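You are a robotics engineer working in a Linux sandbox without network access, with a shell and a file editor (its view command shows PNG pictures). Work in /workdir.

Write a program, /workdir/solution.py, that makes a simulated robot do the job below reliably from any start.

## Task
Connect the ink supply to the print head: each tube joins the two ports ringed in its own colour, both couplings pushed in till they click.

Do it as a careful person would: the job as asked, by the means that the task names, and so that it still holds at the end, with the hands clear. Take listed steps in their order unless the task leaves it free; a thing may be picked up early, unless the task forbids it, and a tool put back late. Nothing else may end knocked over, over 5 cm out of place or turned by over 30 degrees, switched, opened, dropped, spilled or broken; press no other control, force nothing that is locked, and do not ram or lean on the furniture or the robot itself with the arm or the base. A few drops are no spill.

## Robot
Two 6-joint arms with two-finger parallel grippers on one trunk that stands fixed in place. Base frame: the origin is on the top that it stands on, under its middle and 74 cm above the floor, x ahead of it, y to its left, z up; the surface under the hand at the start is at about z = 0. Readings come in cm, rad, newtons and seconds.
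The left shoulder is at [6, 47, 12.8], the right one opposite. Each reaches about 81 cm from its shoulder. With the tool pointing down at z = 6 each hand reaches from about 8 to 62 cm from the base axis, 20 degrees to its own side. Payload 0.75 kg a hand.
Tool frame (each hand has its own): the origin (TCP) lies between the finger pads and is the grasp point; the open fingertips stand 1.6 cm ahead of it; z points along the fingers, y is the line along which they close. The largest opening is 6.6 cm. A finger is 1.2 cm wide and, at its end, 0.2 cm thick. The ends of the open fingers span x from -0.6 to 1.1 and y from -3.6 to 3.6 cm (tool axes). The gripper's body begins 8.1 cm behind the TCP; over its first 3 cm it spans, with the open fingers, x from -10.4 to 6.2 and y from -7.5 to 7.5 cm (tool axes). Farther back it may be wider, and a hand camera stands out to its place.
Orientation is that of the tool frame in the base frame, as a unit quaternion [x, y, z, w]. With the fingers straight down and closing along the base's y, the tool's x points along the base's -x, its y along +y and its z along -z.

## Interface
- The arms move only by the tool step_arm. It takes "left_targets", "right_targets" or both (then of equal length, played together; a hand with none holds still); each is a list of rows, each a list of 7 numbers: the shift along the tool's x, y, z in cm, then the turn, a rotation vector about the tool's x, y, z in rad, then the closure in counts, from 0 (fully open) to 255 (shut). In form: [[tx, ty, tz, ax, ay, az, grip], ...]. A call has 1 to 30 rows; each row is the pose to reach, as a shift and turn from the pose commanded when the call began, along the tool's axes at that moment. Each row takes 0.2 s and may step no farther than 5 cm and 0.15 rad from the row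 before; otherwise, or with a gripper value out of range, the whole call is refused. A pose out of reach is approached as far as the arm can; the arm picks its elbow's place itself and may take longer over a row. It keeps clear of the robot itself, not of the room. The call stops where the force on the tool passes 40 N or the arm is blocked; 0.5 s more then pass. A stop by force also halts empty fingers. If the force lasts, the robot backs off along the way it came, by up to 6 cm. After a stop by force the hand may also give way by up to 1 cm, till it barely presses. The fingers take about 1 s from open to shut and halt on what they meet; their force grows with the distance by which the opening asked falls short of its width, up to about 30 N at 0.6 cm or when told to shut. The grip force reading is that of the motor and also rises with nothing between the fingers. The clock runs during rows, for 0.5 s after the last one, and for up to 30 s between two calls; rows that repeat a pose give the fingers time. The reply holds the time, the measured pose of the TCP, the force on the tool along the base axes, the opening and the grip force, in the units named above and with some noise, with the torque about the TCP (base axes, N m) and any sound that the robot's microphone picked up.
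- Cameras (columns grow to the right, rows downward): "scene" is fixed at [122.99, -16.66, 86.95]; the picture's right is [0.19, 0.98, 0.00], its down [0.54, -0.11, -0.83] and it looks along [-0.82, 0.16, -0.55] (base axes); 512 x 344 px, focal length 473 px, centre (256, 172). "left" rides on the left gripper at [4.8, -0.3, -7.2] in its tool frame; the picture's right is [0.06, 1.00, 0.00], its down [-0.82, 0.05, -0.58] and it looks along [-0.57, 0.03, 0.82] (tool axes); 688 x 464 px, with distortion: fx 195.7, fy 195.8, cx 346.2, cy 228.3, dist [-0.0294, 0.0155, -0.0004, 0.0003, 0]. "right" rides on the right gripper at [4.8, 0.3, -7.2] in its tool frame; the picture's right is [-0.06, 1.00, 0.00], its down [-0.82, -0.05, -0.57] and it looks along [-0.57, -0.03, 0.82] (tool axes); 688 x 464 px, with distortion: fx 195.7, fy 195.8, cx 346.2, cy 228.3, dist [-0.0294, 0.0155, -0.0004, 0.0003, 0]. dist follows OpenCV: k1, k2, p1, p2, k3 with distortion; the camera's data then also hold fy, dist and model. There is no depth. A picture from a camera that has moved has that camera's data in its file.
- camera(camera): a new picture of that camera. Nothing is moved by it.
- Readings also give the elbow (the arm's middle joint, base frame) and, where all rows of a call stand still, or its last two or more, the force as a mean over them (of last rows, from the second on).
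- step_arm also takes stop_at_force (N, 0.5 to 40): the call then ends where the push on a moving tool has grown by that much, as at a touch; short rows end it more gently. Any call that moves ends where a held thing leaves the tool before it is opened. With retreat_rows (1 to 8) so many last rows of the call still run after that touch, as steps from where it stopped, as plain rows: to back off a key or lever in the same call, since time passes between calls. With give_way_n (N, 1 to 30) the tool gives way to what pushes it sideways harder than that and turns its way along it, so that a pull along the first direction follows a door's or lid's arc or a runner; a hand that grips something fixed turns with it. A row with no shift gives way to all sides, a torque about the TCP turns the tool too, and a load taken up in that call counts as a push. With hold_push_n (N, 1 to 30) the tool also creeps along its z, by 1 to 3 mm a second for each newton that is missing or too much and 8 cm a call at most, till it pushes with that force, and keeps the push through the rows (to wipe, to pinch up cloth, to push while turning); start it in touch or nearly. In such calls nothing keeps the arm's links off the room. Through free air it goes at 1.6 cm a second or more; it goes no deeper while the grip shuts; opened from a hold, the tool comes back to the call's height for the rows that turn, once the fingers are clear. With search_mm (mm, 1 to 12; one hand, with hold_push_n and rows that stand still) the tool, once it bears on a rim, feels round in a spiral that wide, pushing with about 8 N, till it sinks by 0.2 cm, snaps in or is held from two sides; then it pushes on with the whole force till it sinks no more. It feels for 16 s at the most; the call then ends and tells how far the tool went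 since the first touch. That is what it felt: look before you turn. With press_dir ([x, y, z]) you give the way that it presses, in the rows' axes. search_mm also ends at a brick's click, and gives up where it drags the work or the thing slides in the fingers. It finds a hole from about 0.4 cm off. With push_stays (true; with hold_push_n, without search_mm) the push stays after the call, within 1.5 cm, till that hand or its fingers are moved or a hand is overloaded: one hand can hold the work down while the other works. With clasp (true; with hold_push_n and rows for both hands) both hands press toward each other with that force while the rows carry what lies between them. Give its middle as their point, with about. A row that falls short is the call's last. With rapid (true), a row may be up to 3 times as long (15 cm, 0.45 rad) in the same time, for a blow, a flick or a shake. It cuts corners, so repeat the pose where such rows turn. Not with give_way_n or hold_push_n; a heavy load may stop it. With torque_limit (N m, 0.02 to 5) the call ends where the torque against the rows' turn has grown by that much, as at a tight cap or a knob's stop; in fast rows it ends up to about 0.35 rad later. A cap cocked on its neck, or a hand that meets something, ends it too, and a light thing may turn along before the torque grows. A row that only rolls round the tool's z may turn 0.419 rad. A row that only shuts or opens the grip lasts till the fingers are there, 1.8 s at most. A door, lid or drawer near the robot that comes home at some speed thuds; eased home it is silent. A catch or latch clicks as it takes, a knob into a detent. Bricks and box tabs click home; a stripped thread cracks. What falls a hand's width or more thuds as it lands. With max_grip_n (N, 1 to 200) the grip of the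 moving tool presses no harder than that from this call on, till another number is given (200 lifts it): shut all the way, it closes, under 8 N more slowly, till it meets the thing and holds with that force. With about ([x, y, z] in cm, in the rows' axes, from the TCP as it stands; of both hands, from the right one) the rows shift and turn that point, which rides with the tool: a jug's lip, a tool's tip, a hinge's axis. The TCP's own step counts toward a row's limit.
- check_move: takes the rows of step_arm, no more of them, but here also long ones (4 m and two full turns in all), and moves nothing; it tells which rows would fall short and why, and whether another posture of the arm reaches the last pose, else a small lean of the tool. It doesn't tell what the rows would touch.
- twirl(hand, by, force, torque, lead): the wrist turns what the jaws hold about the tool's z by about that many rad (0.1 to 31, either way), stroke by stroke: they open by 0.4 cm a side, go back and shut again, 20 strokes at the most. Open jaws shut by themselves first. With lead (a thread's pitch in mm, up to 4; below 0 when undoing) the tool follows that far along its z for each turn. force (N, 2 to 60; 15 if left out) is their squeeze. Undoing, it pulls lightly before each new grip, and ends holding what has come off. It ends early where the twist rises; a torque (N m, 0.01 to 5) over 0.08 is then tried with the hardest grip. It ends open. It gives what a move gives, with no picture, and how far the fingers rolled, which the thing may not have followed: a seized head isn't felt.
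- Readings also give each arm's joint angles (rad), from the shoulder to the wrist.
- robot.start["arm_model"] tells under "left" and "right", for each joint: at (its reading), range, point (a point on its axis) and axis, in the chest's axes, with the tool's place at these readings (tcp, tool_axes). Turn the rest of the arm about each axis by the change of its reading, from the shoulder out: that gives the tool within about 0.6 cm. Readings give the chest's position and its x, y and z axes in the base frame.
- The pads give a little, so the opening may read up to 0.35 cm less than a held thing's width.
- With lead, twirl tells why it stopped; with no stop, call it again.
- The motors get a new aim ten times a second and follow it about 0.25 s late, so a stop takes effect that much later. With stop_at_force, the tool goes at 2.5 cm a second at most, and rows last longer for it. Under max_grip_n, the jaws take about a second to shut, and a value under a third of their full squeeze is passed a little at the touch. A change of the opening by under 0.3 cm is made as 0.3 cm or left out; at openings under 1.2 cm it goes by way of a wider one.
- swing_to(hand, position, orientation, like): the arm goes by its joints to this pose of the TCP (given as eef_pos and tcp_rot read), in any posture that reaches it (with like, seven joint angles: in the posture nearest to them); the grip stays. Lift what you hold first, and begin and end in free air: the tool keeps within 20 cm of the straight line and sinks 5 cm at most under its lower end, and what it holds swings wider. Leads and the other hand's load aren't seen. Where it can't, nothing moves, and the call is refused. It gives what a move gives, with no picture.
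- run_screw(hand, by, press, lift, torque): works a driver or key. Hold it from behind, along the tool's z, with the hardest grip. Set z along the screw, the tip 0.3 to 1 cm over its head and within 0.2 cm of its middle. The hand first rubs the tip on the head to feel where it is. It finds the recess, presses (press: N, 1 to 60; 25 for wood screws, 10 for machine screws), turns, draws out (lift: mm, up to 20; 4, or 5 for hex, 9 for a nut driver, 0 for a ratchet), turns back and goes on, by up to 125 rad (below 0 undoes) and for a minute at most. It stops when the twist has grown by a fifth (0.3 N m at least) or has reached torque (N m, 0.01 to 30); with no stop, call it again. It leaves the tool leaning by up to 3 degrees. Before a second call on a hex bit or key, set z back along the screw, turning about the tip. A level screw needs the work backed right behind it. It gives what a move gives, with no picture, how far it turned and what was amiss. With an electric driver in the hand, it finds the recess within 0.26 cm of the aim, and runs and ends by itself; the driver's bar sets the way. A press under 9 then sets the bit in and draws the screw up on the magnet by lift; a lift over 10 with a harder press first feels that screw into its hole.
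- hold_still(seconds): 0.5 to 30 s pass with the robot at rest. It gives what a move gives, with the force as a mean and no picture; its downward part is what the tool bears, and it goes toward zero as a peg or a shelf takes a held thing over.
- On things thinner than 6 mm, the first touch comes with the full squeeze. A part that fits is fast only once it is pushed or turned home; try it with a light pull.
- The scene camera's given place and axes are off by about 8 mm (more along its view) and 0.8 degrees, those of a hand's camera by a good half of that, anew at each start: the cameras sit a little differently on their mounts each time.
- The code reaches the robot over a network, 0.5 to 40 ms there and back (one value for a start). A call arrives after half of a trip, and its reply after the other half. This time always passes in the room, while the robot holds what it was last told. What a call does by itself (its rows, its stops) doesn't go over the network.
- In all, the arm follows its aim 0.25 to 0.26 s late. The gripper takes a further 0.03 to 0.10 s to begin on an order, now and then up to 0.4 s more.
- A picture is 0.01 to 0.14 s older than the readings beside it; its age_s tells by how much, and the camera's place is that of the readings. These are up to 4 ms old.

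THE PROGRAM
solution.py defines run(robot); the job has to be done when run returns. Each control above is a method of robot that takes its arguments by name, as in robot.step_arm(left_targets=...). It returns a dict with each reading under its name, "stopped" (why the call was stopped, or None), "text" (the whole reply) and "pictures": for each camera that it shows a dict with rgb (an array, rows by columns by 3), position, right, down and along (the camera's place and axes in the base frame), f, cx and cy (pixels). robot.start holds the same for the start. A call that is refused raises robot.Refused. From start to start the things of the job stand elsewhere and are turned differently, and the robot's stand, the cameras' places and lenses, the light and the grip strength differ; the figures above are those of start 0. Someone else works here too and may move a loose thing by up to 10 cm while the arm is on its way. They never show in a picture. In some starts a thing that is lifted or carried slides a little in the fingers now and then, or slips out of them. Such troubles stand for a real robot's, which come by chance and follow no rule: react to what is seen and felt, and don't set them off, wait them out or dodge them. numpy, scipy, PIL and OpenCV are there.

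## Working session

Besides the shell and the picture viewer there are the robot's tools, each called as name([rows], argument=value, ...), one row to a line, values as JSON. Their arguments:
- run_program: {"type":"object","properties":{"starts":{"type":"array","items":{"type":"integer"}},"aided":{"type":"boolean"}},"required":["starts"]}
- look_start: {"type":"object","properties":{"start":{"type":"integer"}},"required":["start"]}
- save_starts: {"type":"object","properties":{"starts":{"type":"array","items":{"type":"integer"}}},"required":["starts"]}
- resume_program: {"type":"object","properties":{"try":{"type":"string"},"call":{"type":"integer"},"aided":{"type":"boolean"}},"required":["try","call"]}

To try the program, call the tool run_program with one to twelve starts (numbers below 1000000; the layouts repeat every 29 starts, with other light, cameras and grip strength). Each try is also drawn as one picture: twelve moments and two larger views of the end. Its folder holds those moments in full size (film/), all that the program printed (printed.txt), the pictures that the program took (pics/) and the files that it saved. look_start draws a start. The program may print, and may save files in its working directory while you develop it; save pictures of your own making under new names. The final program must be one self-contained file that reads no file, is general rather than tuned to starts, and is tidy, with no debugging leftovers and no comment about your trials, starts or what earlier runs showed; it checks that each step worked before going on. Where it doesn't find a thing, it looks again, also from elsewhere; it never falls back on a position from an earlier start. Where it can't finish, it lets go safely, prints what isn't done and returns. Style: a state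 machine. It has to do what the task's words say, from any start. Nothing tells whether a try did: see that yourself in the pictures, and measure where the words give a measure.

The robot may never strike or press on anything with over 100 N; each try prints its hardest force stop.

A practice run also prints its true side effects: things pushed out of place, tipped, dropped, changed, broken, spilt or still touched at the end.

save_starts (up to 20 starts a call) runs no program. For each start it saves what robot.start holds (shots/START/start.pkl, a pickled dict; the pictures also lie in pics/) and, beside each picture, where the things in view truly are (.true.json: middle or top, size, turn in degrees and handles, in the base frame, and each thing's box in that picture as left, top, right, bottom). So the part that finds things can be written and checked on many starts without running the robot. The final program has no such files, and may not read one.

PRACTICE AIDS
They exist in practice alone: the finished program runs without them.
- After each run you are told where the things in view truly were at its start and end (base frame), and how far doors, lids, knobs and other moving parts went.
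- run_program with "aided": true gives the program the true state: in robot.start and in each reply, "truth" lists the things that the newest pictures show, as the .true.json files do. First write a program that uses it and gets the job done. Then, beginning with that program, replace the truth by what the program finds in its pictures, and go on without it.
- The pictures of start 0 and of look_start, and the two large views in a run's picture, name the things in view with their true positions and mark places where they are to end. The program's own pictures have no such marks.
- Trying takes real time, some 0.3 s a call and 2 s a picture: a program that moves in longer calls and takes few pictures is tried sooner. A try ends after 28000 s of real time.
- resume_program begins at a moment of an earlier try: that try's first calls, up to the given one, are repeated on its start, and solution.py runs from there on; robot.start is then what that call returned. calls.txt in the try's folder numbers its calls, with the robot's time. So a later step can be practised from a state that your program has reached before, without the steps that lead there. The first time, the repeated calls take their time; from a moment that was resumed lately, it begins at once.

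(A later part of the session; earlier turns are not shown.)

```bash
cd /workdir && for r in 039 040 041; do echo == $r; grep -v "near\|edge\|touch\|round" runs/${r}_start7022/notes.txt | cut -c1-170; done
```

```text
== 039
[0 0] STATE choose left None
[0 0] STATE find left black
[4 941] found [33.45 13.29  1.42]
[4 941] STATE pick left black
[6 946] close [33.58 13.85  1.48] [0.14 0.56 0.06] 0.00
[6 946] STATE grip left black
[10 950] took 0.22 1.26 32.90 [ 0.16  0.07 -0.  ]
[12 952] STATE shift left black
[14 954] close [33.7  13.37  1.46] [ 0.11 -0.48 -0.02] 0.00
[14 954] style [0. 0.] False
[14 954] spot [39.38 11.    1.07] 1.67
[16 957] down 0.13
[18 959] took 0.05 1.26 33.10 [ 0.14  0.11 -0.17]
[21 963] put 1.26
[23 965] STATE find left black
[27 972] found [38.79 10.95  1.07]
[27 972] STATE pick left black
[29 978] close [39.15 11.35  0.9 ] [ 0.36  0.4  -0.18] 0.00
[29 978] STATE grip left black
[33 982] took 0.62 1.23 32.90 [-0.04  0.02  0.4 ]
[35 984] STATE shift left black
[37 986] close [38.67 10.99  0.9 ] [-0.48 -0.36  0.  ] 0.00
[37 986] style [0. 0.] False
[37 986] spot [33.38 13.    1.26] 1.44
[39 989] down 0.20
[40 990] down -0.02
[42 992] took -0.10 1.23 33.20 [-0.09 -0.09 -0.32]
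[45 996] put 1.23
[47 998] STATE find left black
[51 1005] found [32.71 13.23  1.17]
[51 1005] STATE pick left black
[53 1010] close [32.99 13.73  1.11] [ 0.28  0.49 -0.06] 0.00
[53 1010] STATE grip left black
[57 1015] took -0.14 1.26 32.60 [ 0.01  0.13 -0.36]
[58 1015] dip 0.00 18.00
[60 1017] STATE grip left black
[64 1023] took -0.05 1.26 33.60 [-0.16 -0.04 -0.27]
[65 1023] dip 18.00 26.00
[67 1025] STATE grip left black
[71 1030] took -0.04 1.26 32.50 [-0.07 -0.16 -0.26]
[72 1030] dip 26.00 28.00
[72 1030] held [ 0.49 -0.    0.4 ] [ 0.82 -0.    0.57] T [33.3, 14.1, 1.1] 64 [32.4 12.4  2. ]
[73 1032] STATE carry left black
[76 1038] sight [ 0.05  0.02 -0.15] -0.20 -1.89 [-0.02 -0.18] 1.26 T [19.9, 9.3, 3.6] 88 [21.9  9.3  3.6]
[76 1038] STATE enter left black
[81 1043] shove 6 0.05 [-0.05  0.24] [0.18 0.13 0.27] [11.2, -5.1, -3.9]   T [17.9, 9.3, 3.9] 92 [20.   9.3  3.9]
[83 1047] shove 6 0.22 [-0.02  0.16] [0.06 0.12 0.59] [13.1, -8.3, -6.0]   T [17.8, 9.3, 3.9] 94 [19.9  9.3  3.7]
[83 1047] STATE push left black
[84 1048] shove 8 0.27 [-0.01  0.16] [ 0.17 -0.02  0.55] [16.9, -10.1, -4.0]   T [17.7, 9.3, 3.9] 94 [19.8  9.3  3.7]
[85 1049] shove 10 0.33 [-0.04  0.16] [ 0.5  -0.01  0.8 ] [17.2, -7.5, -7.1]   T [17.7, 9.3, 3.9] 94 [19.7  9.3  3.7]
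[86 1050] shove 12 0.37 [-0.03  0.17] [ 0.47 -0.01  0.69] [20.8, -9.6, -7.2]   T [17.6, 9.3, 3.9] 94 [19.7  9.3  3.7]
[87 1051] shove 14 0.76 [-0.02  0.22] [ 0.49  0.   -0.03] [23.0, -10.2, -6.3] SNAP  T [17.2, 9.3, 3.9] 92 [19.3  9.3  3.8]
[87 1051] STATE release left black
[90 1054] HOME ('left', 'black') T [17.2, 9.3, 4.0] 92 [19.3  9.3  3.9]
[90 1054] STATE choose left black
[90 1054] STATE finish left black
== 040
[0 0] STATE choose left None
[0 0] STATE find left black
[4 1021] found [38.15 12.39  0.54]
[4 1021] STATE pick left black
[6 1027] close [38.44 12.46  0.26] [ 0.29  0.07 -0.27] 0.00
[6 1027] STATE grip left black
[10 1033] took -0.28 1.26 32.90 [ 0.03  0.15 -0.5 ]
[11 1033] dip 0.00 22.00
[13 1035] STATE grip left black
[17 1041] took -0.11 1.23 32.90 [-0.03 -0.   -0.33]
[18 1041] dip 22.00 22.00
[18 1041] held [ 0.29 -0.    0.39] [ 0.82 -0.    0.57] T [38.8, 13.2, 1.2] 63 [37.  12.7  2.1]
[19 1042] STATE carry left black
[22 1050] sight [ 0.04  0.01 -0.14] -0.22 -1.76 [0.11 0.05] 1.23 T [19.8, 9.4, 3.9] 83 [21.8  9.4  4.1]
[22 1050] STATE enter left black
[27 1056] shove 6 -0.21 [0.12 0.07] [-0.16 -0.08  0.29] [12.9, -8.5, -6.7]   T [18.2, 9.4, 3.8] 83 [20.2  9.5  4.1]
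[29 1059] shove 6 -0.20 [ 0.21 -0.02] [0.16 0.06 0.19] [16.7, -13.7, -5.9]   T [18.2, 9.5, 3.8] 83 [20.2  9.5  4. ]
[31 1063] shove 6 0.07 [0.02 0.46] [-0.09  0.31  0.49] [10.7, -5.8, -6.6]   T [17.9, 9.3, 4.2] 84 [20.   9.4  4.5]
[31 1063] STATE push left black
[32 1064] shove 8 0.06 [0.01 0.46] [0.13 0.2  0.77] [18.1, -12.4, -6.9]   T [17.9, 9.3, 4.2] 84 [20.   9.4  4.5]
[33 1065] shove 10 0.13 [0.01 0.46] [ 0.1  -0.04  0.67] [22.5, -15.7, -5.2]   T [17.8, 9.3, 4.2] 83 [19.9  9.4  4.5]
[34 1066] shove 12 0.12 [0.01 0.45] [ 0.1  -0.04  0.67] [20.8, -10.5, -6.9]   T [17.8, 9.3, 4.2] 83 [19.9  9.4  4.5]
[35 1067] shove 14 0.13 [0.02 0.46] [ 0.17 -0.04  0.52] [24.2, -11.6, -7.9]   T [17.8, 9.3, 4.2] 83 [19.9  9.4  4.5]
[36 1069] shove 13 0.23 [0.02 0.69] [0.12 4.36 0.39] [15.8, 0.7, -5.5]   T [17.8, 9.3, 4.3] 81 [19.8  9.4  4.6]
[37 1071] shove 13 0.30 [0.03 0.6 ] [ 0.25 -5.61  0.5 ] [26.9, -18.2, -7.5]   T [17.7, 9.3, 4.6] 71 [19.7  9.4  5.3]
[37 1071] STATE back_out left black
[41 1073] sight [ 0.04 -0.01 -0.1 ] -0.07 -1.72 [ 0.01 -0.07] 1.26 T [19.7, 9.3, 3.8] 78 [21.7  9.3  4.2]
[41 1073] dip back 8.00
[41 1073] STATE enter left black
[45 1077] shove 6 -0.21 [ 0.1  -0.06] [ 0.01 -0.31  0.56] [15.1, -10.9, -5.8]   T [18.1, 9.4, 3.5] 84 [20.2  9.5  3.7]
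[47 1081] shove 6 -0.21 [ 0.26 -0.2 ] [0.23 0.05 0.23] [15.5, -11.4, -5.8]   T [18.1, 9.6, 3.4] 85 [20.2  9.6  3.6]
[49 1084] shove 6 -0.20 [ 0.36 -0.19] [ 0.28 -0.06  0.34] [17.0, -11.4, -6.1]   T [18.1, 9.7, 3.4] 85 [20.2  9.7  3.6]
[49 1084] STATE enter left black
[54 1090] shove 6 0.05 [0.04 0.61] [-0.04 -0.13  0.41] [11.6, -7.2, -4.8]   T [17.9, 9.3, 4.2] 86 [20.   9.4  4.3]
[54 1090] STATE push left black
[55 1091] shove 8 0.18 [0.03 0.61] [ 0.33 -0.11  0.38] [17.4, -12.3, -8.8]   T [17.8, 9.3, 4.1] 86 [19.8  9.4  4.3]
[56 1092] shove 10 0.20 [0.02 0.61] [ 0.37 -0.11  0.49] [20.7, -14.4, -9.2]   T [17.7, 9.3, 4.1] 86 [19.8  9.4  4.3]
[57 1093] shove 12 0.26 [0.01 0.6 ] [ 0.38 -0.11  0.49] [23.2, -12.8, -8.0]   T [17.7, 9.3, 4.1] 86 [19.8  9.4  4.3]
[58 1094] shove 14 0.30 [0.02 0.6 ] [0.53 0.   0.56] [29.7, -17.9, -7.5]   T [17.6, 9.3, 4.1] 86 [19.7  9.4  4.3]
[59 1096] shove 13 0.35 [0.02 0.77] [0.11 4.21 0.46] [15.1, 0.3, -8.9]   T [17.6, 9.3, 4.2] 85 [19.7  9.4  4.3]
[60 1098] shove 13 0.49 [0.05 0.59] [ 0.53 -5.46  0.71] [27.4, -18.6, -9.8]   T [17.6, 9.3, 4.3] 81 [19.7  9.4  4.6]
[60 1098] STATE back_out left black
[64 1100] sight [ 0.05 -0.01 -0.09] -0.17 -1.78 [0.06 0.33] 1.26 T [19.7, 9.4, 3.9] 87 [21.8  9.4  4. ]
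[64 1100] dip back 8.00
[64 1100] STATE lay_back left black
[65 1101] spot [40.18 10.    0.09] 1.66
[69 1110] put 1.26
[71 1112] STATE find left black
[76 1122] found [39.25 10.27  0.52]
[76 1122] STATE pick left black
[78 1128] close [39.59 10.3   0.19] [ 0.34  0.03 -0.34] 0.00
[78 1128] STATE grip left black
[82 1134] took -0.28 1.26 32.80 [-0.2   0.08 -0.5 ]
[83 1134] dip 0.00 4.00
[83 1134] held [-0.3   0.    0.59] [0.82 0.   0.57] T [40.0, 11.0, 1.1] 64 [38.2 10.7  2.1]
[84 1135] STATE carry left black
[87 1143] sight [ 0.03  0.02 -0.12] 0.73 -0.85 [0.09 0.05] 1.26 T [18.9, 9.4, 4.4] 62 [20.7  9.3  5.4]
[87 1143] STATE enter left black
[92 1148] shove 6 0.14 [-0.09  0.01] [0.04 0.01 0.27] [17.9, -14.4, -4.2]   T [18.0, 9.2, 4.3] 62 [19.8  9.2  5.3]
[94 1152] shove 6 0.13 [ 0.2  -0.07] [ 0.04 -0.15  0.29] [15.0, -9.3, -6.3]   T [17.9, 9.5, 4.3] 62 [19.8  9.5  5.2]
[96 1155] shove 6 0.13 [ 0.3  -0.04] [ 0.07 -0.01  0.03] [17.0, -13.7, -5.7]   T [17.9, 9.6, 4.3] 62 [19.8  9.6  5.3]
[96 1155] STATE push left black
[97 1156] shove 8 0.13 [ 0.31 -0.04] [ 0.04 -0.15  0.29] [17.6, -9.3, -4.6]   T [17.9, 9.6, 4.3] 61 [19.7  9.6  5.3]
[98 1158] shove 10 0.13 [ 0.32 -0.02] [-0.06 -0.26  0.33] [22.2, -13.4, -3.4]   T [17.9, 9.7, 4.3] 61 [19.7  9.6  5.3]
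[99 1159] shove 12 0.22 [0.39 0.06] [ 0.11 -0.01  0.14] [22.5, -11.0, -3.5]   T [17.8, 9.7, 4.4] 57 [19.6  9.7  5.5]
[100 1160] shove 14 1.01 [0.42 0.55] [-0.3   0.02 -1.18] [23.1, -11.0, 1.5]   T [17.1, 9.7, 5.0] 28 [18.1  9.7  6.9]
[101 1161] shove 13 1.20 [0.51 1.03] [-0.42  4.48  0.31] [15.3, 1.8, -2.4]   T [17.0, 9.8, 5.3] 19 [17.7  9.8  7.3]
[102 1163] shove 13 1.28 [0.58 0.8 ] [ 0.04 -5.36 -0.06] [26.4, -17.7, -9.1]   T [16.9, 9.9, 5.5] 9 [17.2  9.9  7.6]
[102 1163] STATE back_out left black
[106 1165] sight [ 0.03  0.   -0.1 ] -0.82 -2.37 [ 0.19 -0.13] 1.26 T [19.8, 9.5, 4.4] 15 [20.3  9.5  6.4]
[106 1165] dip back 40.00
[106 1165] STATE lay_back left black
[107 1166] spot [42.58  9.    0.09] 2.13
[111 1176] put 1.26
[113 1179] STATE find left black
[118 1188] found [42.8   9.57  0.2 ]
[118 1188] STATE pick left black
[120 1194] close [42.65  9.55  6.06] [-0.15 -0.02  5.86] 0.00
[122 1196] close [42.71  9.55  6.07] [ 0.06 -0.    0.01] 0.00
[122 1196] STATE grip left black
[126 1202] took -0.22 1.26 33.10 [-0.17 -0.12 -0.44]
[127 1202] dip 0.00 16.00
[129 1204] STATE grip left black
[133 1210] took -0.10 1.26 33.60 [ 0.01  0.22 -0.32]
[134 1210] dip 16.00 22.00
[136 1212] STATE grip left black
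[140 1217] took -0.08 1.26 33.10 [-0.01 -0.2  -0.3 ]
[141 1217] dip 22.00 26.00
[141 1217] held [0.27 0.   0.42] [0.82 0.   0.58] T [43.1, 10.3, 1.2] 63 [41.3 10.6  2.2]
[142 1218] STATE carry left black
[146 1227] sight [ 0.05  0.   -0.15] -0.25 -1.88 [ 0.15 -0.08] 1.26 T [19.9, 9.4, 3.8] 82 [21.9  9.3  4. ]
[146 1227] STATE enter left black
[151 1233] shove 6 0.08 [-0.01  0.42] [-0.16  0.12  0.38] [10.3, -6.3, -4.7]   T [17.9, 9.3, 4.2] 85 [20.   9.3  4.4]
[153 1236] shove 6 0.10 [0.01 0.39] [-0.15  0.25  0.75] [17.3, -16.7, -5.5]   T [17.9, 9.3, 4.2] 86 [20.   9.4  4.3]
[155 1240] shove 6 0.22 [0.   0.33] [-0.07  0.25  0.98] [10.8, -5.7, -8.5]   T [17.8, 9.3, 4.1] 87 [19.8  9.4  4.2]
[155 1240] STATE push left black
[156 1241] shove 8 0.27 [-0.    0.33] [0.05 0.15 0.94] [14.1, -8.6, -8.2]   T [17.7, 9.3, 4.1] 87 [19.8  9.4  4.2]
[157 1242] shove 10 0.31 [0.03 0.35] [0.16 0.01 0.9 ] [16.2, -8.4, -9.4]   T [17.7, 9.3, 4.1] 87 [19.8  9.4  4.2]
[158 1243] shove 12 0.34 [0.03 0.35] [0.16 0.01 0.9 ] [24.8, -14.7, -7.5]   T [17.6, 9.3, 4.1] 87 [19.7  9.4  4.2]
[159 1244] shove 14 0.35 [0.04 0.36] [0.23 0.02 0.75] [25.2, -13.9, -8.4]   T [17.6, 9.3, 4.1] 87 [19.7  9.4  4.2]
[160 1246] shove 13 0.44 [0.01 0.55] [0.28 4.42 0.59] [15.3, -0.2, -8.7]   T [17.6, 9.4, 4.1] 86 [19.7  9.4  4.3]
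[161 1248] shove 13 0.50 [0.02 0.39] [ 0.53 -5.44  1.03] [26.2, -21.6, -9.0]   T [17.6, 9.4, 4.3] 80 [19.7  9.4  4.7]
[161 1248] STATE back_out left black
[165 1250] sight [ 0.03 -0.01 -0.13] -0.12 -1.79 [ 0.11 -0.02] 1.26 T [19.8, 9.4, 3.7] 86 [21.9  9.4  3.9]
[165 1250] dip back 4.00
[165 1250] STATE enter left black
[170 1256] shove 6 -0.21 [0.06 0.15] [ 0.14 -0.08  0.35] [10.2, -4.6, -4.1]   T [18.2, 9.4, 3.6] 93 [20.2  9.4  3.5]
[172 1259] shove 6 -0.24 [ 0.25 -0.05] [0.16 0.04 0.11] [18.3, -13.8, -5.8]   T [18.2, 9.5, 3.4] 93 [20.2  9.5  3.3]
[174 1263] shove 6 -0.25 [0.14 0.13] [ 0.11  0.02 -0.01] [15.4, -9.6, -5.3]   T [18.2, 9.4, 3.6] 93 [20.2  9.4  3.5]
[174 1263] STATE enter left black
[179 1268] shove 6 0.05 [0.01 0.35] [ 0.04 -0.18 -0.25] [10.6, -6.7, -8.3]   T [17.9, 9.3, 3.8] 95 [20.   9.3  3.6]
[179 1268] STATE push left black
[180 1269] shove 8 0.15 [-0.    0.36] [ 0.29 -0.31  0.03] [19.1, -12.2, -4.9]   T [17.8, 9.3, 3.8] 95 [19.9  9.3  3.6]
[181 1270] shove 10 0.20 [-0.    0.36] [ 0.23 -0.31  0.19] [18.8, -8.3, -5.4]   T [17.7, 9.3, 3.8] 95 [19.8  9.3  3.6]
[182 1272] shove 12 0.24 [0.   0.39] [ 0.17 -0.32  0.34] [20.2, -8.3, -7.7]   T [17.7, 9.3, 3.8] 95 [19.8  9.3  3.6]
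[183 1273] shove 14 0.28 [-0.   0.4] [ 0.32 -0.31  0.4 ] [29.8, -15.8, -5.8]   T [17.7, 9.3, 3.8] 95 [19.7  9.3  3.6]
[184 1274] shove 13 0.40 [0.   0.51] [0.33 4.06 0.13] [14.6, 0.5, -7.5]   T [17.5, 9.3, 3.8] 96 [19.6  9.4  3.6]
[185 1276] shove 13 0.52 [0.04 0.45] [-0.05 -5.64 -0.04] [27.8, -17.7, -5.9]   T [17.5, 9.3, 4.1] 86 [19.6  9.3  4.2]
[185 1276] STATE back_out left black
[189 1278] sight [ 0.    0.02 -0.23] -0.05 0.35 [-0.01  0.49] 1.26 T [17.5, 9.2, 3.9] 93 [19.6  9.1  3.8]
[189 1278] dip back 6.00
[189 1278] STATE lay_back left black
[190 1279] spot [40.18  7.   -0.41] 1.98
[194 1290] put 1.26
[196 1292] STATE find left black
[201 1301] found [37.93 10.7   0.54]
[201 1301] STATE pick left black
[203 1307] close [38.23 10.81  0.2 ] [ 0.3   0.11 -0.34] 0.00
[203 1307] STATE grip left black
[207 1311] took 0.05 1.26 32.40 [-0.24  0.18 -0.17]
[208 1311] dip 0.00 22.00
[210 1314] STATE grip left black
[214 1319] took -0.12 1.23 33.00 [-0.12 -0.13 -0.34]
[215 1319] dip 22.00 24.00
[215 1319] held [0.41 0.   0.41] [0.82 0.   0.57] T [38.4, 11.5, 1.2] 63 [36.6 11.2  2.1]
[216 1321] STATE carry left black
[219 1328] sight [ 0.06  0.01 -0.12] -0.25 -1.92 [-0.06  0.02] 1.23 T [19.9, 9.2, 3.9] 83 [22.   9.1  4.1]
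[219 1328] STATE enter left black
[223 1333] shove 6 -0.19 [-0.01  0.02] [-0.09 -0.16  0.51] [12.5, -7.0, -6.1]   T [18.2, 9.3, 3.8] 83 [20.2  9.3  4. ]
[225 1336] shove 6 -0.21 [ 0.13 -0.05] [ 0.05 -0.03  0.22] [14.4, -8.2, -4.5]   T [18.2, 9.4, 3.7] 83 [20.2  9.4  3.9]
[227 1340] shove 6 -0.16 [ 0.44 -0.18] [0.34 0.07 0.4 ] [17.2, -14.7, -5.4]   T [18.1, 9.7, 3.6] 83 [20.2  9.7  3.8]
[227 1340] STATE enter left black
[232 1345] shove 6 0.06 [-0.01  0.48] [ 0.23  0.02 -0.01] [14.5, -9.1, -5.1]   T [17.9, 9.3, 4.3] 83 [20.   9.2  4.5]
[232 1345] STATE push left black
[233 1346] shove 8 0.08 [-0.01  0.47] [ 0.45 -0.12  0.29] [19.1, -12.3, -5.8]   T [17.9, 9.3, 4.3] 83 [19.9  9.2  4.5]
[234 1348] shove 10 0.14 [-0.03  0.48] [ 0.17 -0.23  0.51] [20.3, -11.3, -6.0]   T [17.8, 9.3, 4.3] 83 [19.9  9.3  4.5]
[235 1349] shove 12 0.14 [-0.02  0.48] [ 0.17 -0.24  0.51] [21.7, -11.6, -7.5]   T [17.8, 9.3, 4.3] 83 [19.9  9.3  4.5]
[236 1350] shove 14 0.16 [-0.01  0.47] [ 0.36 -0.34  0.69] [25.3, -13.5, -7.9]   T [17.8, 9.3, 4.3] 83 [19.9  9.3  4.5]
[237 1351] shove 13 0.23 [-0.01  0.65] [0.39 4.49 0.53] [15.0, 1.1, -7.3]   T [17.8, 9.3, 4.3] 82 [19.8  9.4  4.6]
[238 1353] shove 13 0.28 [-0.01  0.59] [ 0.64 -5.58  0.6 ] [26.2, -15.8, -6.1]   T [17.7, 9.3, 4.6] 72 [19.7  9.3  5.3]
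[238 1353] STATE back_out left black
[242 1355] sight [ 0.02 -0.01 -0.1 ] -0.05 -1.57 [-0.04  0.36] 1.23 T [19.5, 9.3, 4.2] 78 [21.6  9.3  4.6]
[242 1355] dip back 6.00
[242 1355] STATE enter left black
[247 1361] shove 6 0.00 [-0.02  0.59] [-0.06  0.11 -0.22] [14.4, -10.2, -6.5]   T [17.9, 9.3, 4.2] 86 [20.   9.2  4.3]
[249 1364] shove 6 0.03 [-0.01  0.58] [ 0.01 -0.11  0.25] [17.0, -14.8, -5.1]   T [17.9, 9.3, 4.2] 86 [20.   9.2  4.3]
[251 1368] shove 6 0.14 [-0.01  0.59] [0.2  0.26 0.43] [10.1, -5.4, -9.1]   T [17.8, 9.3, 4.2] 86 [19.9  9.3  4.3]
[251 1368] STATE push left black
[252 1369] shove 8 0.16 [-0.01  0.59] [0.23 0.01 0.8 ] [16.7, -9.8, -7.5]   T [17.8, 9.3, 4.2] 86 [19.8  9.3  4.3]
[253 1370] shove 10 0.17 [-0.01  0.59] [0.23 0.01 0.8 ] [19.8, -10.0, -7.3]   T [17.7, 9.3, 4.2] 86 [19.8  9.3  4.3]
[254 1371] shove 12 0.20 [-0.01  0.6 ] [0.19 0.   0.69] [22.8, -11.8, -8.7]   T [17.7, 9.3, 4.2] 86 [19.8  9.3  4.3]
[255 1372] shove 14 0.23 [-0.01  0.62] [ 0.35 -0.1   0.75] [23.4, -10.5, -9.3]   T [17.7, 9.3, 4.2] 86 [19.8  9.3  4.3]
[255 1372] STATE back_out left black
[259 1374] sight [ 0.04 -0.01 -0.1 ] -0.02 -1.52 [-0.08  0.31] 1.23 T [19.4, 9.2, 3.9] 86 [21.5  9.2  4. ]
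[259 1374] dip back 6.00
[259 1374] STATE lay_back left black
[260 1376] spot [40.58  9.    0.06] 1.95
[264 1385] put 1.23
[266 1388] STATE find left black
[266 1388] STATE choose left black
[266 1388] STATE find left black
[271 1397] found [33.89 14.3   1.68]
[271 1397] STATE pick left black
[273 1401] close [33.93 14.71  1.78] [0.04 0.41 0.1 ] 0.00
[273 1401] STATE grip left black
[277 1406] took -0.12 1.26 32.80 [-0.11  0.06 -0.34]
[278 1406] dip 0.00 16.00
[280 1408] STATE grip left black
[284 1413] took -0.09 1.26 32.40 [-0.36 -0.32 -0.31]
[285 1413] dip 16.00 12.00
[285 1413] held [0.38 0.   0.55] [0.82 0.   0.57] T [34.2, 14.7, 0.9] 80 [34.6 12.7  1.2]
[286 1415] STATE carry left black
[289 1419] sight [ 0.04  0.02 -0.14] 0.00 -1.64 [-0.13  0.16] 1.26 T [19.7, 9.2, 3.9] 95 [21.7  9.2  3.7]
[289 1419] STATE enter left black
[294 1425] shove 6 0.08 [-0.02  0.12] [ 0.23 -0.29  0.37] [13.0, -8.7, -8.8]   T [17.9, 9.3, 3.8] 95 [20.   9.3  3.6]
[296 1428] shove 6 0.09 [-0.02  0.1 ] [-0.03  0.06  0.34] [13.8, -10.0, -5.2]   T [17.9, 9.3, 3.8] 96 [20.   9.3  3.5]
[298 1432] shove 6 0.16 [-0.03  0.13] [ 0.16 -0.07  0.52] [7.8, -2.4, -8.1]   T [17.8, 9.3, 3.8] 96 [19.9  9.3  3.6]
[298 1432] STATE push left black
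[299 1433] shove 8 0.18 [-0.03  0.13] [ 0.16 -0.18  0.52] [16.9, -9.8, -4.9]   T [17.8, 9.3, 3.8] 96 [19.9  9.3  3.6]
[300 1434] shove 10 0.25 [-0.02  0.11] [ 0.24 -0.29  0.38] [21.8, -14.7, -4.5]   T [17.8, 9.3, 3.8] 95 [19.8  9.3  3.6]
[301 1435] shove 12 0.29 [-0.02  0.12] [ 0.25 -0.29  0.38] [23.0, -12.6, -6.8]   T [17.7, 9.3, 3.8] 95 [19.8  9.3  3.6]
[302 1436] shove 14 0.32 [0.   0.14] [ 0.43 -0.28  0.56] [25.1, -11.9, -7.2]   T [17.7, 9.3, 3.8] 95 [19.7  9.3  3.6]
[303 1438] shove 13 0.76 [-0.01  0.46] [ 0.23  4.45 -0.  ] [13.4, 2.2, -5.5] SNAP  T [17.2, 9.3, 3.9] 93 [19.3  9.3  3.8]
[303 1438] STATE release left black
[306 1441] HOME ('left', 'black') T [17.2, 9.3, 3.9] 92 [19.3  9.3  3.8]
[306 1441] STATE choose left black
[306 1441] STATE finish left black
== 041
[0 0] STATE choose left None
[0 0] STATE find left black
[4 1286] found [39.49  8.24  0.25]
[4 1286] STATE pick left black
[6 1293] close [39.52  8.26  6.07] [0.03 0.02 5.82] 0.00
[8 1295] close [39.59  8.27  6.1 ] [0.07 0.01 0.02] 0.00
[8 1295] STATE grip left black
[12 1300] took -0.26 1.26 32.90 [-0.13 -0.06 -0.48]
[13 1300] dip 0.00 16.00
[15 1303] STATE grip left black
[19 1307] took 0.15 1.26 33.30 [-0.47 -0.18 -0.07]
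[20 1307] dip 16.00 20.00
[20 1307] held [ 0.64 -0.    0.87] [ 0.83 -0.    0.55] T [39.5, 8.8, 1.2] 69 [37.6  9.2  1.9]
[21 1308] STATE carry left black
[25 1317] sight [ 0.03  0.03 -0.14] -0.20 -1.76 [-0.39  0.3 ] 1.26 T [19.8, 8.9, 4.1] 84 [21.8  8.9  4.3]
[25 1317] STATE enter left black
[30 1322] shove 6 -0.17 [-0.03  0.  ] [ 0.16 -0.1   0.5 ] [12.7, -8.0, -5.0]   T [18.2, 9.3, 3.8] 84 [20.2  9.3  4. ]
[32 1326] shove 6 -0.16 [ 0.22 -0.09] [0.38 0.03 0.08] [13.3, -8.3, -5.9]   T [18.2, 9.5, 3.7] 84 [20.2  9.5  3.9]
[34 1330] shove 6 -0.14 [ 0.41 -0.14] [ 0.2  -0.13  0.28] [17.0, -14.3, -4.8]   T [18.2, 9.8, 3.7] 84 [20.2  9.7  3.9]
[34 1330] STATE enter left black
[40 1336] shove 6 0.12 [-0.05  0.43] [ 0.03 -0.19  0.03] [12.8, -10.0, -6.6]   T [17.9, 9.3, 4.3] 83 [20.   9.3  4.5]
[40 1336] STATE push left black
[41 1337] shove 8 0.14 [-0.05  0.43] [ 0.28 -0.18  0.44] [20.1, -14.3, -4.6]   T [17.9, 9.3, 4.3] 83 [19.9  9.3  4.5]
[42 1338] shove 10 0.16 [-0.04  0.44] [ 0.29 -0.18  0.44] [20.0, -11.1, -6.5]   T [17.8, 9.3, 4.2] 83 [19.9  9.3  4.5]
[43 1340] shove 12 0.18 [-0.03  0.44] [ 0.22 -0.43  0.59] [21.5, -11.1, -8.0]   T [17.8, 9.3, 4.3] 83 [19.9  9.3  4.5]
[44 1341] shove 14 0.19 [-0.03  0.45] [ 0.4  -0.42  0.77] [23.2, -9.1, -8.8]   T [17.8, 9.3, 4.3] 83 [19.9  9.3  4.5]
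[45 1342] shove 13 0.24 [-0.01  0.68] [0.66 4.2  0.52] [13.6, 2.1, -7.3]   T [17.8, 9.3, 4.3] 82 [19.8  9.4  4.6]
[46 1344] shove 13 0.33 [0.   0.59] [ 0.15 -5.87  0.5 ] [26.6, -17.6, -7.1]   T [17.7, 9.3, 4.6] 72 [19.7  9.4  5.2]
[46 1344] STATE back_out left black
[50 1346] sight [ 0.05  0.02 -0.11] -0.12 -1.70 [0.23 0.34] 1.26 T [19.7, 9.6, 4.1] 78 [21.7  9.6  4.6]
[50 1346] dip back 8.00
[50 1346] STATE enter left black
[54 1351] shove 6 0.00 [-0.    0.56] [ 0.19 -0.44  0.01] [13.4, -8.5, -7.0]   T [17.9, 9.3, 4.2] 86 [20.   9.3  4.3]
[56 1354] shove 6 0.09 [-0.02  0.58] [ 0.13 -0.19  0.17] [13.1, -9.9, -5.9]   T [17.8, 9.3, 4.1] 86 [19.9  9.3  4.2]
[58 1358] shove 6 0.13 [-0.01  0.57] [0.04 0.02 0.59] [13.6, -10.2, -6.5]   T [17.8, 9.3, 4.1] 87 [19.9  9.3  4.2]
[58 1358] STATE push left black
[59 1359] shove 8 0.16 [-0.02  0.58] [ 0.15 -0.09  0.54] [20.0, -13.9, -5.3]   T [17.7, 9.3, 4.1] 87 [19.8  9.4  4.2]
[60 1360] shove 10 0.19 [-0.02  0.58] [ 0.35 -0.19  0.71] [21.7, -13.0, -6.9]   T [17.7, 9.3, 4.1] 86 [19.8  9.4  4.2]
[61 1361] shove 12 0.20 [-0.01  0.57] [ 0.46 -0.29  0.67] [23.7, -12.9, -8.9]   T [17.7, 9.3, 4.1] 86 [19.8  9.4  4.2]
[62 1362] shove 14 0.24 [-0.03  0.57] [ 0.46 -0.29  0.67] [24.7, -12.7, -8.5]   T [17.6, 9.3, 4.1] 86 [19.7  9.4  4.2]
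[62 1362] STATE back_out left black
[66 1364] sight [ 0.05 -0.01 -0.09] 0.00 -1.51 [0.2  0.35] 1.26 T [19.4, 9.5, 3.9] 87 [21.5  9.5  4. ]
[66 1364] dip back 4.00
[66 1364] STATE lay_back left black
[67 1365] spot [42.18  9.   -0.12] 2.08
[71 1375] put 1.26
[73 1377] STATE find left black
[78 1386] found [42.5   9.54  0.55]
[78 1386] STATE pick left black
[80 1392] close [42.63  9.46  0.08] [ 0.13 -0.07 -0.47] 0.00
[82 1394] close [42.67  9.51  0.11] [0.04 0.04 0.04] 0.00
[82 1394] STATE grip left black
[86 1400] took -0.28 1.26 32.80 [-0.07 -0.09 -0.5 ]
[87 1400] dip 0.00 0.00
[87 1400] held [-0.27 -0.    0.61] [ 0.82 -0.    0.57] T [43.3, 10.1, 1.1] 67 [41.4 10.   1.9]
[88 1401] STATE carry left black
[92 1410] sight [ 0.04  0.02 -0.11] 0.68 -0.97 [0.08 0.02] 1.26 T [19.0, 9.4, 4.3] 66 [20.9  9.3  5.1]
[92 1410] STATE enter left black
[98 1417] shove 6 0.03 [0.01 0.01] [-0.04 -0.24  0.05] [14.8, -8.7, -5.0]   T [18.0, 9.3, 4.3] 65 [19.9  9.3  5.1]
[100 1420] shove 6 0.06 [ 0.3  -0.11] [ 0.21 -0.    0.11] [17.5, -14.1, -4.9]   T [18.0, 9.6, 4.1] 65 [19.9  9.6  5. ]
[102 1424] shove 6 0.04 [0.29 0.01] [ 0.17 -0.11 -0.01] [17.3, -13.4, -4.9]   T [18.0, 9.6, 4.3] 65 [19.9  9.6  5.1]
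[102 1424] STATE enter left black
[107 1429] shove 6 0.17 [-0.01  0.64] [-0.09  0.04 -0.11] [11.0, -4.3, -2.7]   T [17.9, 9.3, 4.9] 66 [19.8  9.3  5.7]
[107 1429] STATE push left black
[108 1430] shove 8 0.18 [-0.02  0.63] [0.2  0.05 0.4 ] [18.4, -12.0, -5.5]   T [17.9, 9.3, 4.9] 66 [19.8  9.3  5.7]
[109 1431] shove 10 0.19 [-0.01  0.62] [ 0.1  -0.21  0.44] [18.6, -10.4, -7.6]   T [17.9, 9.3, 4.9] 66 [19.8  9.3  5.7]
[110 1432] shove 12 0.19 [-0.01  0.63] [ 0.1  -0.2   0.44] [25.1, -13.5, -4.0]   T [17.8, 9.3, 4.9] 65 [19.7  9.3  5.7]
[111 1434] shove 14 0.21 [0.   0.65] [ 0.1  -0.2   0.44] [25.1, -12.5, -4.5]   T [17.8, 9.3, 4.9] 65 [19.7  9.4  5.8]
[111 1434] STATE back_out left black
[115 1436] sight [ 0.02 -0.   -0.12] -0.07 -1.61 [-0.09  0.39] 1.26 T [19.6, 9.2, 4.6] 65 [21.5  9.2  5.5]
[115 1436] dip back 20.00
[115 1436] STATE lay_back left black
[116 1437] spot [39.78 11.    0.25] 2.34
[119 1446] put 1.26
[121 1448] STATE find left black
[125 1456] found [39.11 11.4   0.66]
[125 1456] STATE pick left black
[127 1462] close [39.42 11.5   0.32] [ 0.31  0.1  -0.34] 0.00
[127 1462] STATE grip left black
[131 1467] took 0.01 1.26 33.00 [-0.27  0.38 -0.21]
[132 1467] dip 0.00 18.00
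[134 1469] STATE grip left black
[138 1475] took -0.16 1.26 32.80 [-0.19  0.11 -0.38]
[139 1475] dip 18.00 16.00
[139 1475] held [0.93 0.   0.87] [0.82 0.   0.57] T [40.3, 12.9, 1.1] 68 [38.5 12.2  1.9]
[140 1476] STATE carry left black
[143 1484] sight [ 0.05  0.01 -0.13] -0.15 -1.81 [-0.03 -0.04] 1.26 T [19.8, 9.3, 4.0] 84 [21.9  9.3  4.1]
[143 1484] STATE enter left black
[147 1488] shove 6 0.11 [0.05 0.15] [ 0.18 -0.02 -0.01] [9.8, -3.6, -5.0]   T [17.9, 9.4, 4.1] 87 [20.   9.4  4.2]
[149 1492] shove 6 0.22 [0.06 0.13] [ 0.26 -0.01  0.22] [14.3, -8.7, -6.5]   T [17.8, 9.4, 4.1] 86 [19.9  9.4  4.2]
[149 1492] STATE push left black
[150 1493] shove 8 0.24 [0.05 0.15] [ 0.63 -0.    0.58] [15.2, -8.1, -6.7]   T [17.8, 9.4, 4.1] 86 [19.8  9.4  4.3]
[151 1494] shove 10 0.27 [0.05 0.15] [ 0.52 -0.01  0.62] [21.3, -15.4, -5.3]   T [17.7, 9.4, 4.1] 86 [19.8  9.4  4.3]
[152 1495] shove 12 0.28 [0.07 0.16] [ 0.42 -0.12  0.66] [25.3, -17.8, -7.0]   T [17.7, 9.4, 4.1] 86 [19.8  9.4  4.3]
[153 1496] shove 14 0.30 [0.07 0.17] [ 0.53 -0.11  0.62] [29.1, -17.0, -7.3]   T [17.7, 9.4, 4.1] 86 [19.8  9.5  4.3]
[154 1498] shove 13 0.37 [0.11 0.5 ] [0.45 4.72 0.85] [16.2, -0.4, -4.5]   T [17.7, 9.4, 4.2] 83 [19.7  9.6  4.5]
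[155 1499] shove 13 0.45 [0.11 0.42] [ 0.6  -5.58  0.96] [26.6, -17.6, -8.6]   T [17.6, 9.4, 4.6] 72 [19.6  9.6  5.2]
[155 1499] STATE back_out left black
[159 1502] sight [ 0.05  0.02 -0.13] -0.07 -1.65 [ 0.14 -0.11] 1.26 T [19.7, 9.5, 3.9] 83 [21.7  9.5  4.1]
[159 1502] dip back 4.00
[159 1502] STATE enter left black
[164 1507] shove 6 0.08 [0.04 0.16] [-0.01 -0.14  0.  ] [12.9, -10.3, -3.9]   T [17.9, 9.4, 3.9] 94 [20.   9.4  3.7]
[166 1511] shove 6 0.10 [0.03 0.12] [0.29 0.01 0.13] [15.1, -11.0, -5.3]   T [17.9, 9.4, 3.8] 95 [20.   9.4  3.6]
[168 1514] shove 6 0.18 [0.02 0.07] [0.36 0.22 0.62] [10.6, -4.6, -7.1]   T [17.8, 9.4, 3.8] 97 [19.9  9.4  3.5]
[168 1514] STATE push left black
[169 1515] shove 8 0.17 [0.02 0.08] [0.4  0.22 0.72] [18.8, -10.4, -6.8]   T [17.8, 9.4, 3.8] 97 [19.9  9.4  3.5]
[170 1516] shove 10 0.18 [0.02 0.08] [ 0.62 -0.13  0.63] [20.3, -12.3, -8.7]   T [17.8, 9.4, 3.8] 96 [19.9  9.4  3.5]
[171 1518] shove 12 0.22 [0.02 0.09] [ 0.52 -0.24  0.67] [22.4, -11.8, -8.0]   T [17.8, 9.4, 3.8] 96 [19.8  9.4  3.5]
[172 1519] shove 14 0.25 [0.01 0.07] [ 0.52 -0.24  0.67] [25.3, -10.9, -6.8]   T [17.7, 9.4, 3.8] 96 [19.8  9.4  3.6]
[172 1519] STATE back_out left black
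[176 1521] sight [ 0.06 -0.02 -0.08] -0.07 -1.70 [ 0.13 -0.1 ] 1.26 T [19.6, 9.4, 3.7] 96 [21.7  9.5  3.4]
[176 1521] dip back -4.00
[176 1521] STATE lay_back left black
[177 1522] spot [41.78 10.    0.16] 1.90
[180 1531] put 1.26
[182 1533] STATE find left black
[187 1542] found [31.8  15.32  1.85]
[187 1542] STATE pick left black
[189 1546] close [31.85 15.68  1.98] [0.04 0.36 0.14] 0.00
[189 1546] STATE grip left black
[193 1550] took 0.24 1.26 33.40 [-0.39 -0.04  0.02]
[194 1550] dip 0.00 16.00
[196 1552] STATE grip left black
[200 1558] took -0.05 1.23 32.80 [-0.1  -0.12 -0.27]
[201 1558] dip 16.00 12.00
[201 1558] held [ 0.47 -0.    0.7 ] [ 0.82 -0.    0.57] T [32.2, 15.8, 1.0] 78 [33.  13.9  1.4]
[202 1559] STATE carry left black
[205 1564] sight [ 0.02  0.01 -0.13] -0.07 -1.80 [ 0.29 -0.24] 1.23 T [19.8, 9.6, 3.7] 93 [21.9  9.6  3.5]
[205 1564] STATE enter left black
[209 1568] shove 6 0.14 [0.01 0.  ] [ 0.1  -0.2  -0.32] [13.0, -11.5, -5.9]   T [17.9, 9.3, 3.9] 94 [20.   9.3  3.7]
[211 1572] shove 6 0.30 [-0.    0.01] [0.07 0.04 0.31] [13.7, -7.7, -7.8]   T [17.8, 9.3, 3.9] 94 [19.9  9.3  3.7]
[211 1572] STATE push left black
[212 1573] shove 8 0.39 [0.01 0.  ] [ 0.52 -0.08  0.53] [16.1, -10.4, -8.0]   T [17.7, 9.3, 3.9] 94 [19.8  9.4  3.7]
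[213 1574] shove 10 0.42 [0.02 0.01] [ 0.41 -0.09  0.57] [22.9, -15.0, -5.2]   T [17.7, 9.3, 3.9] 94 [19.8  9.4  3.7]
[214 1575] shove 12 0.49 [0.02 0.05] [ 0.42 -0.19  0.56] [20.1, -10.5, -8.2]   T [17.6, 9.3, 3.9] 94 [19.7  9.4  3.7]
[215 1576] shove 14 0.84 [0.   0.04] [ 0.33 -0.19 -0.12] [25.8, -14.4, -6.1] SNAP  T [17.3, 9.3, 3.9] 94 [19.3  9.3  3.7]
[215 1576] STATE release left black
[218 1579] HOME ('left', 'black') T [17.3, 9.3, 3.9] 93 [19.3  9.3  3.8]
[218 1579] STATE choose left black
[218 1579] STATE finish left black
```

```bash
cd /workdir && cp final_036.py solution.py && wc -l solution.py src/*.py && diff -r src src_036 | head -300
```

```text
  1714 solution.py
   125 src/a_head.py
   156 src/b_arm.py
   100 src/c_cam.py
   243 src/d_row.py
   219 src/e_map.py
   114 src/f_room.py
   824 src/g_job.py
  3495 total
diff -r src/a_head.py src_036/a_head.py
71,75d70
< def mirrored(points):
<     points = np.array(points, float)
<     return np.vstack([points, points * [1, -1, 1]])
< 
< 
diff -r src/e_map.py src_036/e_map.py
202,219d201
< 
< 
< def stem_dip(view, middle, ahead):
<     """By what angle a held coupling points lower than it is thought to, told by its rims."""
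<     rims = mirrored([[2.19, 0.03, 0.1], [2.19, 0.1, 0.1], [1.32, 0.1, 0.62], [1.32, 0.38, 0.5],
<                      [1.32, 0.52, 0.35], [-1.3, 0.53, -0.35], [-1.3, 0.2, 0.4], [-2.06, 0.08, 0.2],
<                      [-2.06, 0.26, -0.18]])
<     light = cv2.GaussianBlur(np.log(view.image + 20), (0, 0), 0.8)
<     edges = np.tanh(np.linalg.norm(np.gradient(light, axis=0), axis=-1) / 0.2)
<     axes = hand_axes(np.arctan2(ahead[1], ahead[0]), np.arcsin(ahead[2])) * [1, -1, -1]
<     shifts = np.array(list(itertools.product(np.arange(-0.5, 0.3, 0.025), (-0.08, 0, 0.08),
<                                              np.arange(-0.3, 0.75, 0.1))))
< 
<     def fit(dip):
<         points = middle + (shifts[:, None] + rims @ rotation([0, dip, 0]).T) @ axes.T
<         return sample(edges, view.pixels(points)).mean(-1).max()
< 
<     return max(np.radians(np.arange(-20, 41, 2)), key=fit)
diff -r src/f_room.py src_036/f_room.py
4a5,9
> def mirrored(points):
>     points = np.array(points, float)
>     return np.vstack([points, points * [1, -1, 1]])
> 
> 
87,88c92
<         self.kind, self.lean, self.flipped, self.lead = kind, lean, flipped, lead
<         self.opening = self.OPENINGS[kind]
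---
>         self.kind, self.opening, self.flipped, self.lead = kind, self.OPENINGS[kind], flipped, lead
diff -r src/g_job.py src_036/g_job.py
9c9
<     For each end of a tube:    choose, find, pick, grip, carry, enter, push, release.
---
>     For each end of a tube:    choose, find, pick, carry, enter, push, release.
373,377d372
<     def in_hand(self):
<         """The held coupling's middle and the way that it points."""
<         place, tool = self.arm.pose()
<         return place + tool @ self.held, tool @ self.held_axis
< 
380,381c375,376
<         middle, ahead = self.in_hand()
<         out, *aside = (middle + STEM_END * ahead - self.port) @ self.row.axes
---
>         place, tool = self.arm.pose()
>         out, *aside = (place + tool @ (self.held + STEM_END * self.held_axis) - self.port) @ self.row.axes
388,390c383,385
<     def sight_port(self, view):
<         """Takes the port's place and the coupling's seat in the fingers from the view."""
<         self.face = 0.0
---
>     def sight_port(self):
>         """Takes the port's place and the coupling's seat in the fingers from a new picture."""
>         view, self.face = self.eye.look(), 0.0
396c391,392
<         slide = front_edge(view, *self.in_hand())
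---
>         place, tool = self.arm.pose()
>         slide = front_edge(view, place + tool @ self.held, tool @ self.held_axis)
606c602
<         """Hovers over the coupling and sees whether it lies free."""
---
>         """Takes the coupling deep between the fingers and notes how it sits there."""
617,620d612
<         return self.grip
< 
<     def grip(self):
<         """Takes the coupling deep between the fingers and notes how it sits there."""
622c614
<         if not 1.0 < width < 1.6 or (self.looks < 5 and (width > 1.36 or height > 0.18)):
---
>         if not 1.0 < width < 1.6 or (choosy and (width > 1.36 or height > 0.18)):
626,627c618,619
<         heading, dip = np.arctan2(tool[1, 0], tool[0, 0]), LEAN - self.grasp.lean
<         middle = place + level(heading) * ((np.r_[self.grasp.pose[:2], 0] - place) @ level(heading))
---
>         ahead = level(np.arctan2(tool[1, 0], tool[0, 0]))
>         middle = place + ahead * ((np.r_[self.pose[:2], 0] - place) @ ahead)
629,640c621,622
<         table = 0.05 + 0.5 * min(place[2] - self.grasp.place[2], self.arm.floor)
<         middle[2] = table + BODY_RADIUS * np.cos(dip) + BODY_HALF * np.sin(dip)
<         view, ahead = self.eye.look(), hand_axes(heading, -dip)[:, 0]
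<         middle += ahead * (front_edge(view, middle, ahead) or 0)
<         # A tube that rises behind it tips a coupling on its nose; the hand has to tip with it.
<         seen_dip = np.clip(dip + stem_dip(view, middle, ahead), 0, LEAN)
<         dbg('dip', np.degrees(dip), np.degrees(seen_dip))  #dbg
<         if abs(seen_dip - dip) > (0.09 if dip else 0.15) and self.looks <= self.LOOKS_PER_VISIT:
<             self.let_go()
<             self.looks += 1
<             self.grasp = Grasp([*middle[:2], heading], lean=LEAN - seen_dip)
<             return self.grip if self.grasp.clearance(self.arm, self.room) > 0.6 else self.shift
---
>         middle[2] = BODY_RADIUS + 0.05 + 0.5 * min(place[2] - self.grasp.place[2], self.arm.floor)
>         middle += ahead * (front_edge(self.eye.look(), middle, ahead) or 0)
665c647
<         self.sight_port(self.eye.look())
---
>         self.sight_port()
717,720c699
<         view = self.eye.look()
<         self.sight_port(view)
<         dbg('dip back', np.degrees(stem_dip(view, *self.in_hand())))  #dbg
<         if gave_way or self.pitch or stem_dip(view, *self.in_hand()) > 0.3:
---
>         if gave_way or self.pitch:
721a701
>         self.sight_port()
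```

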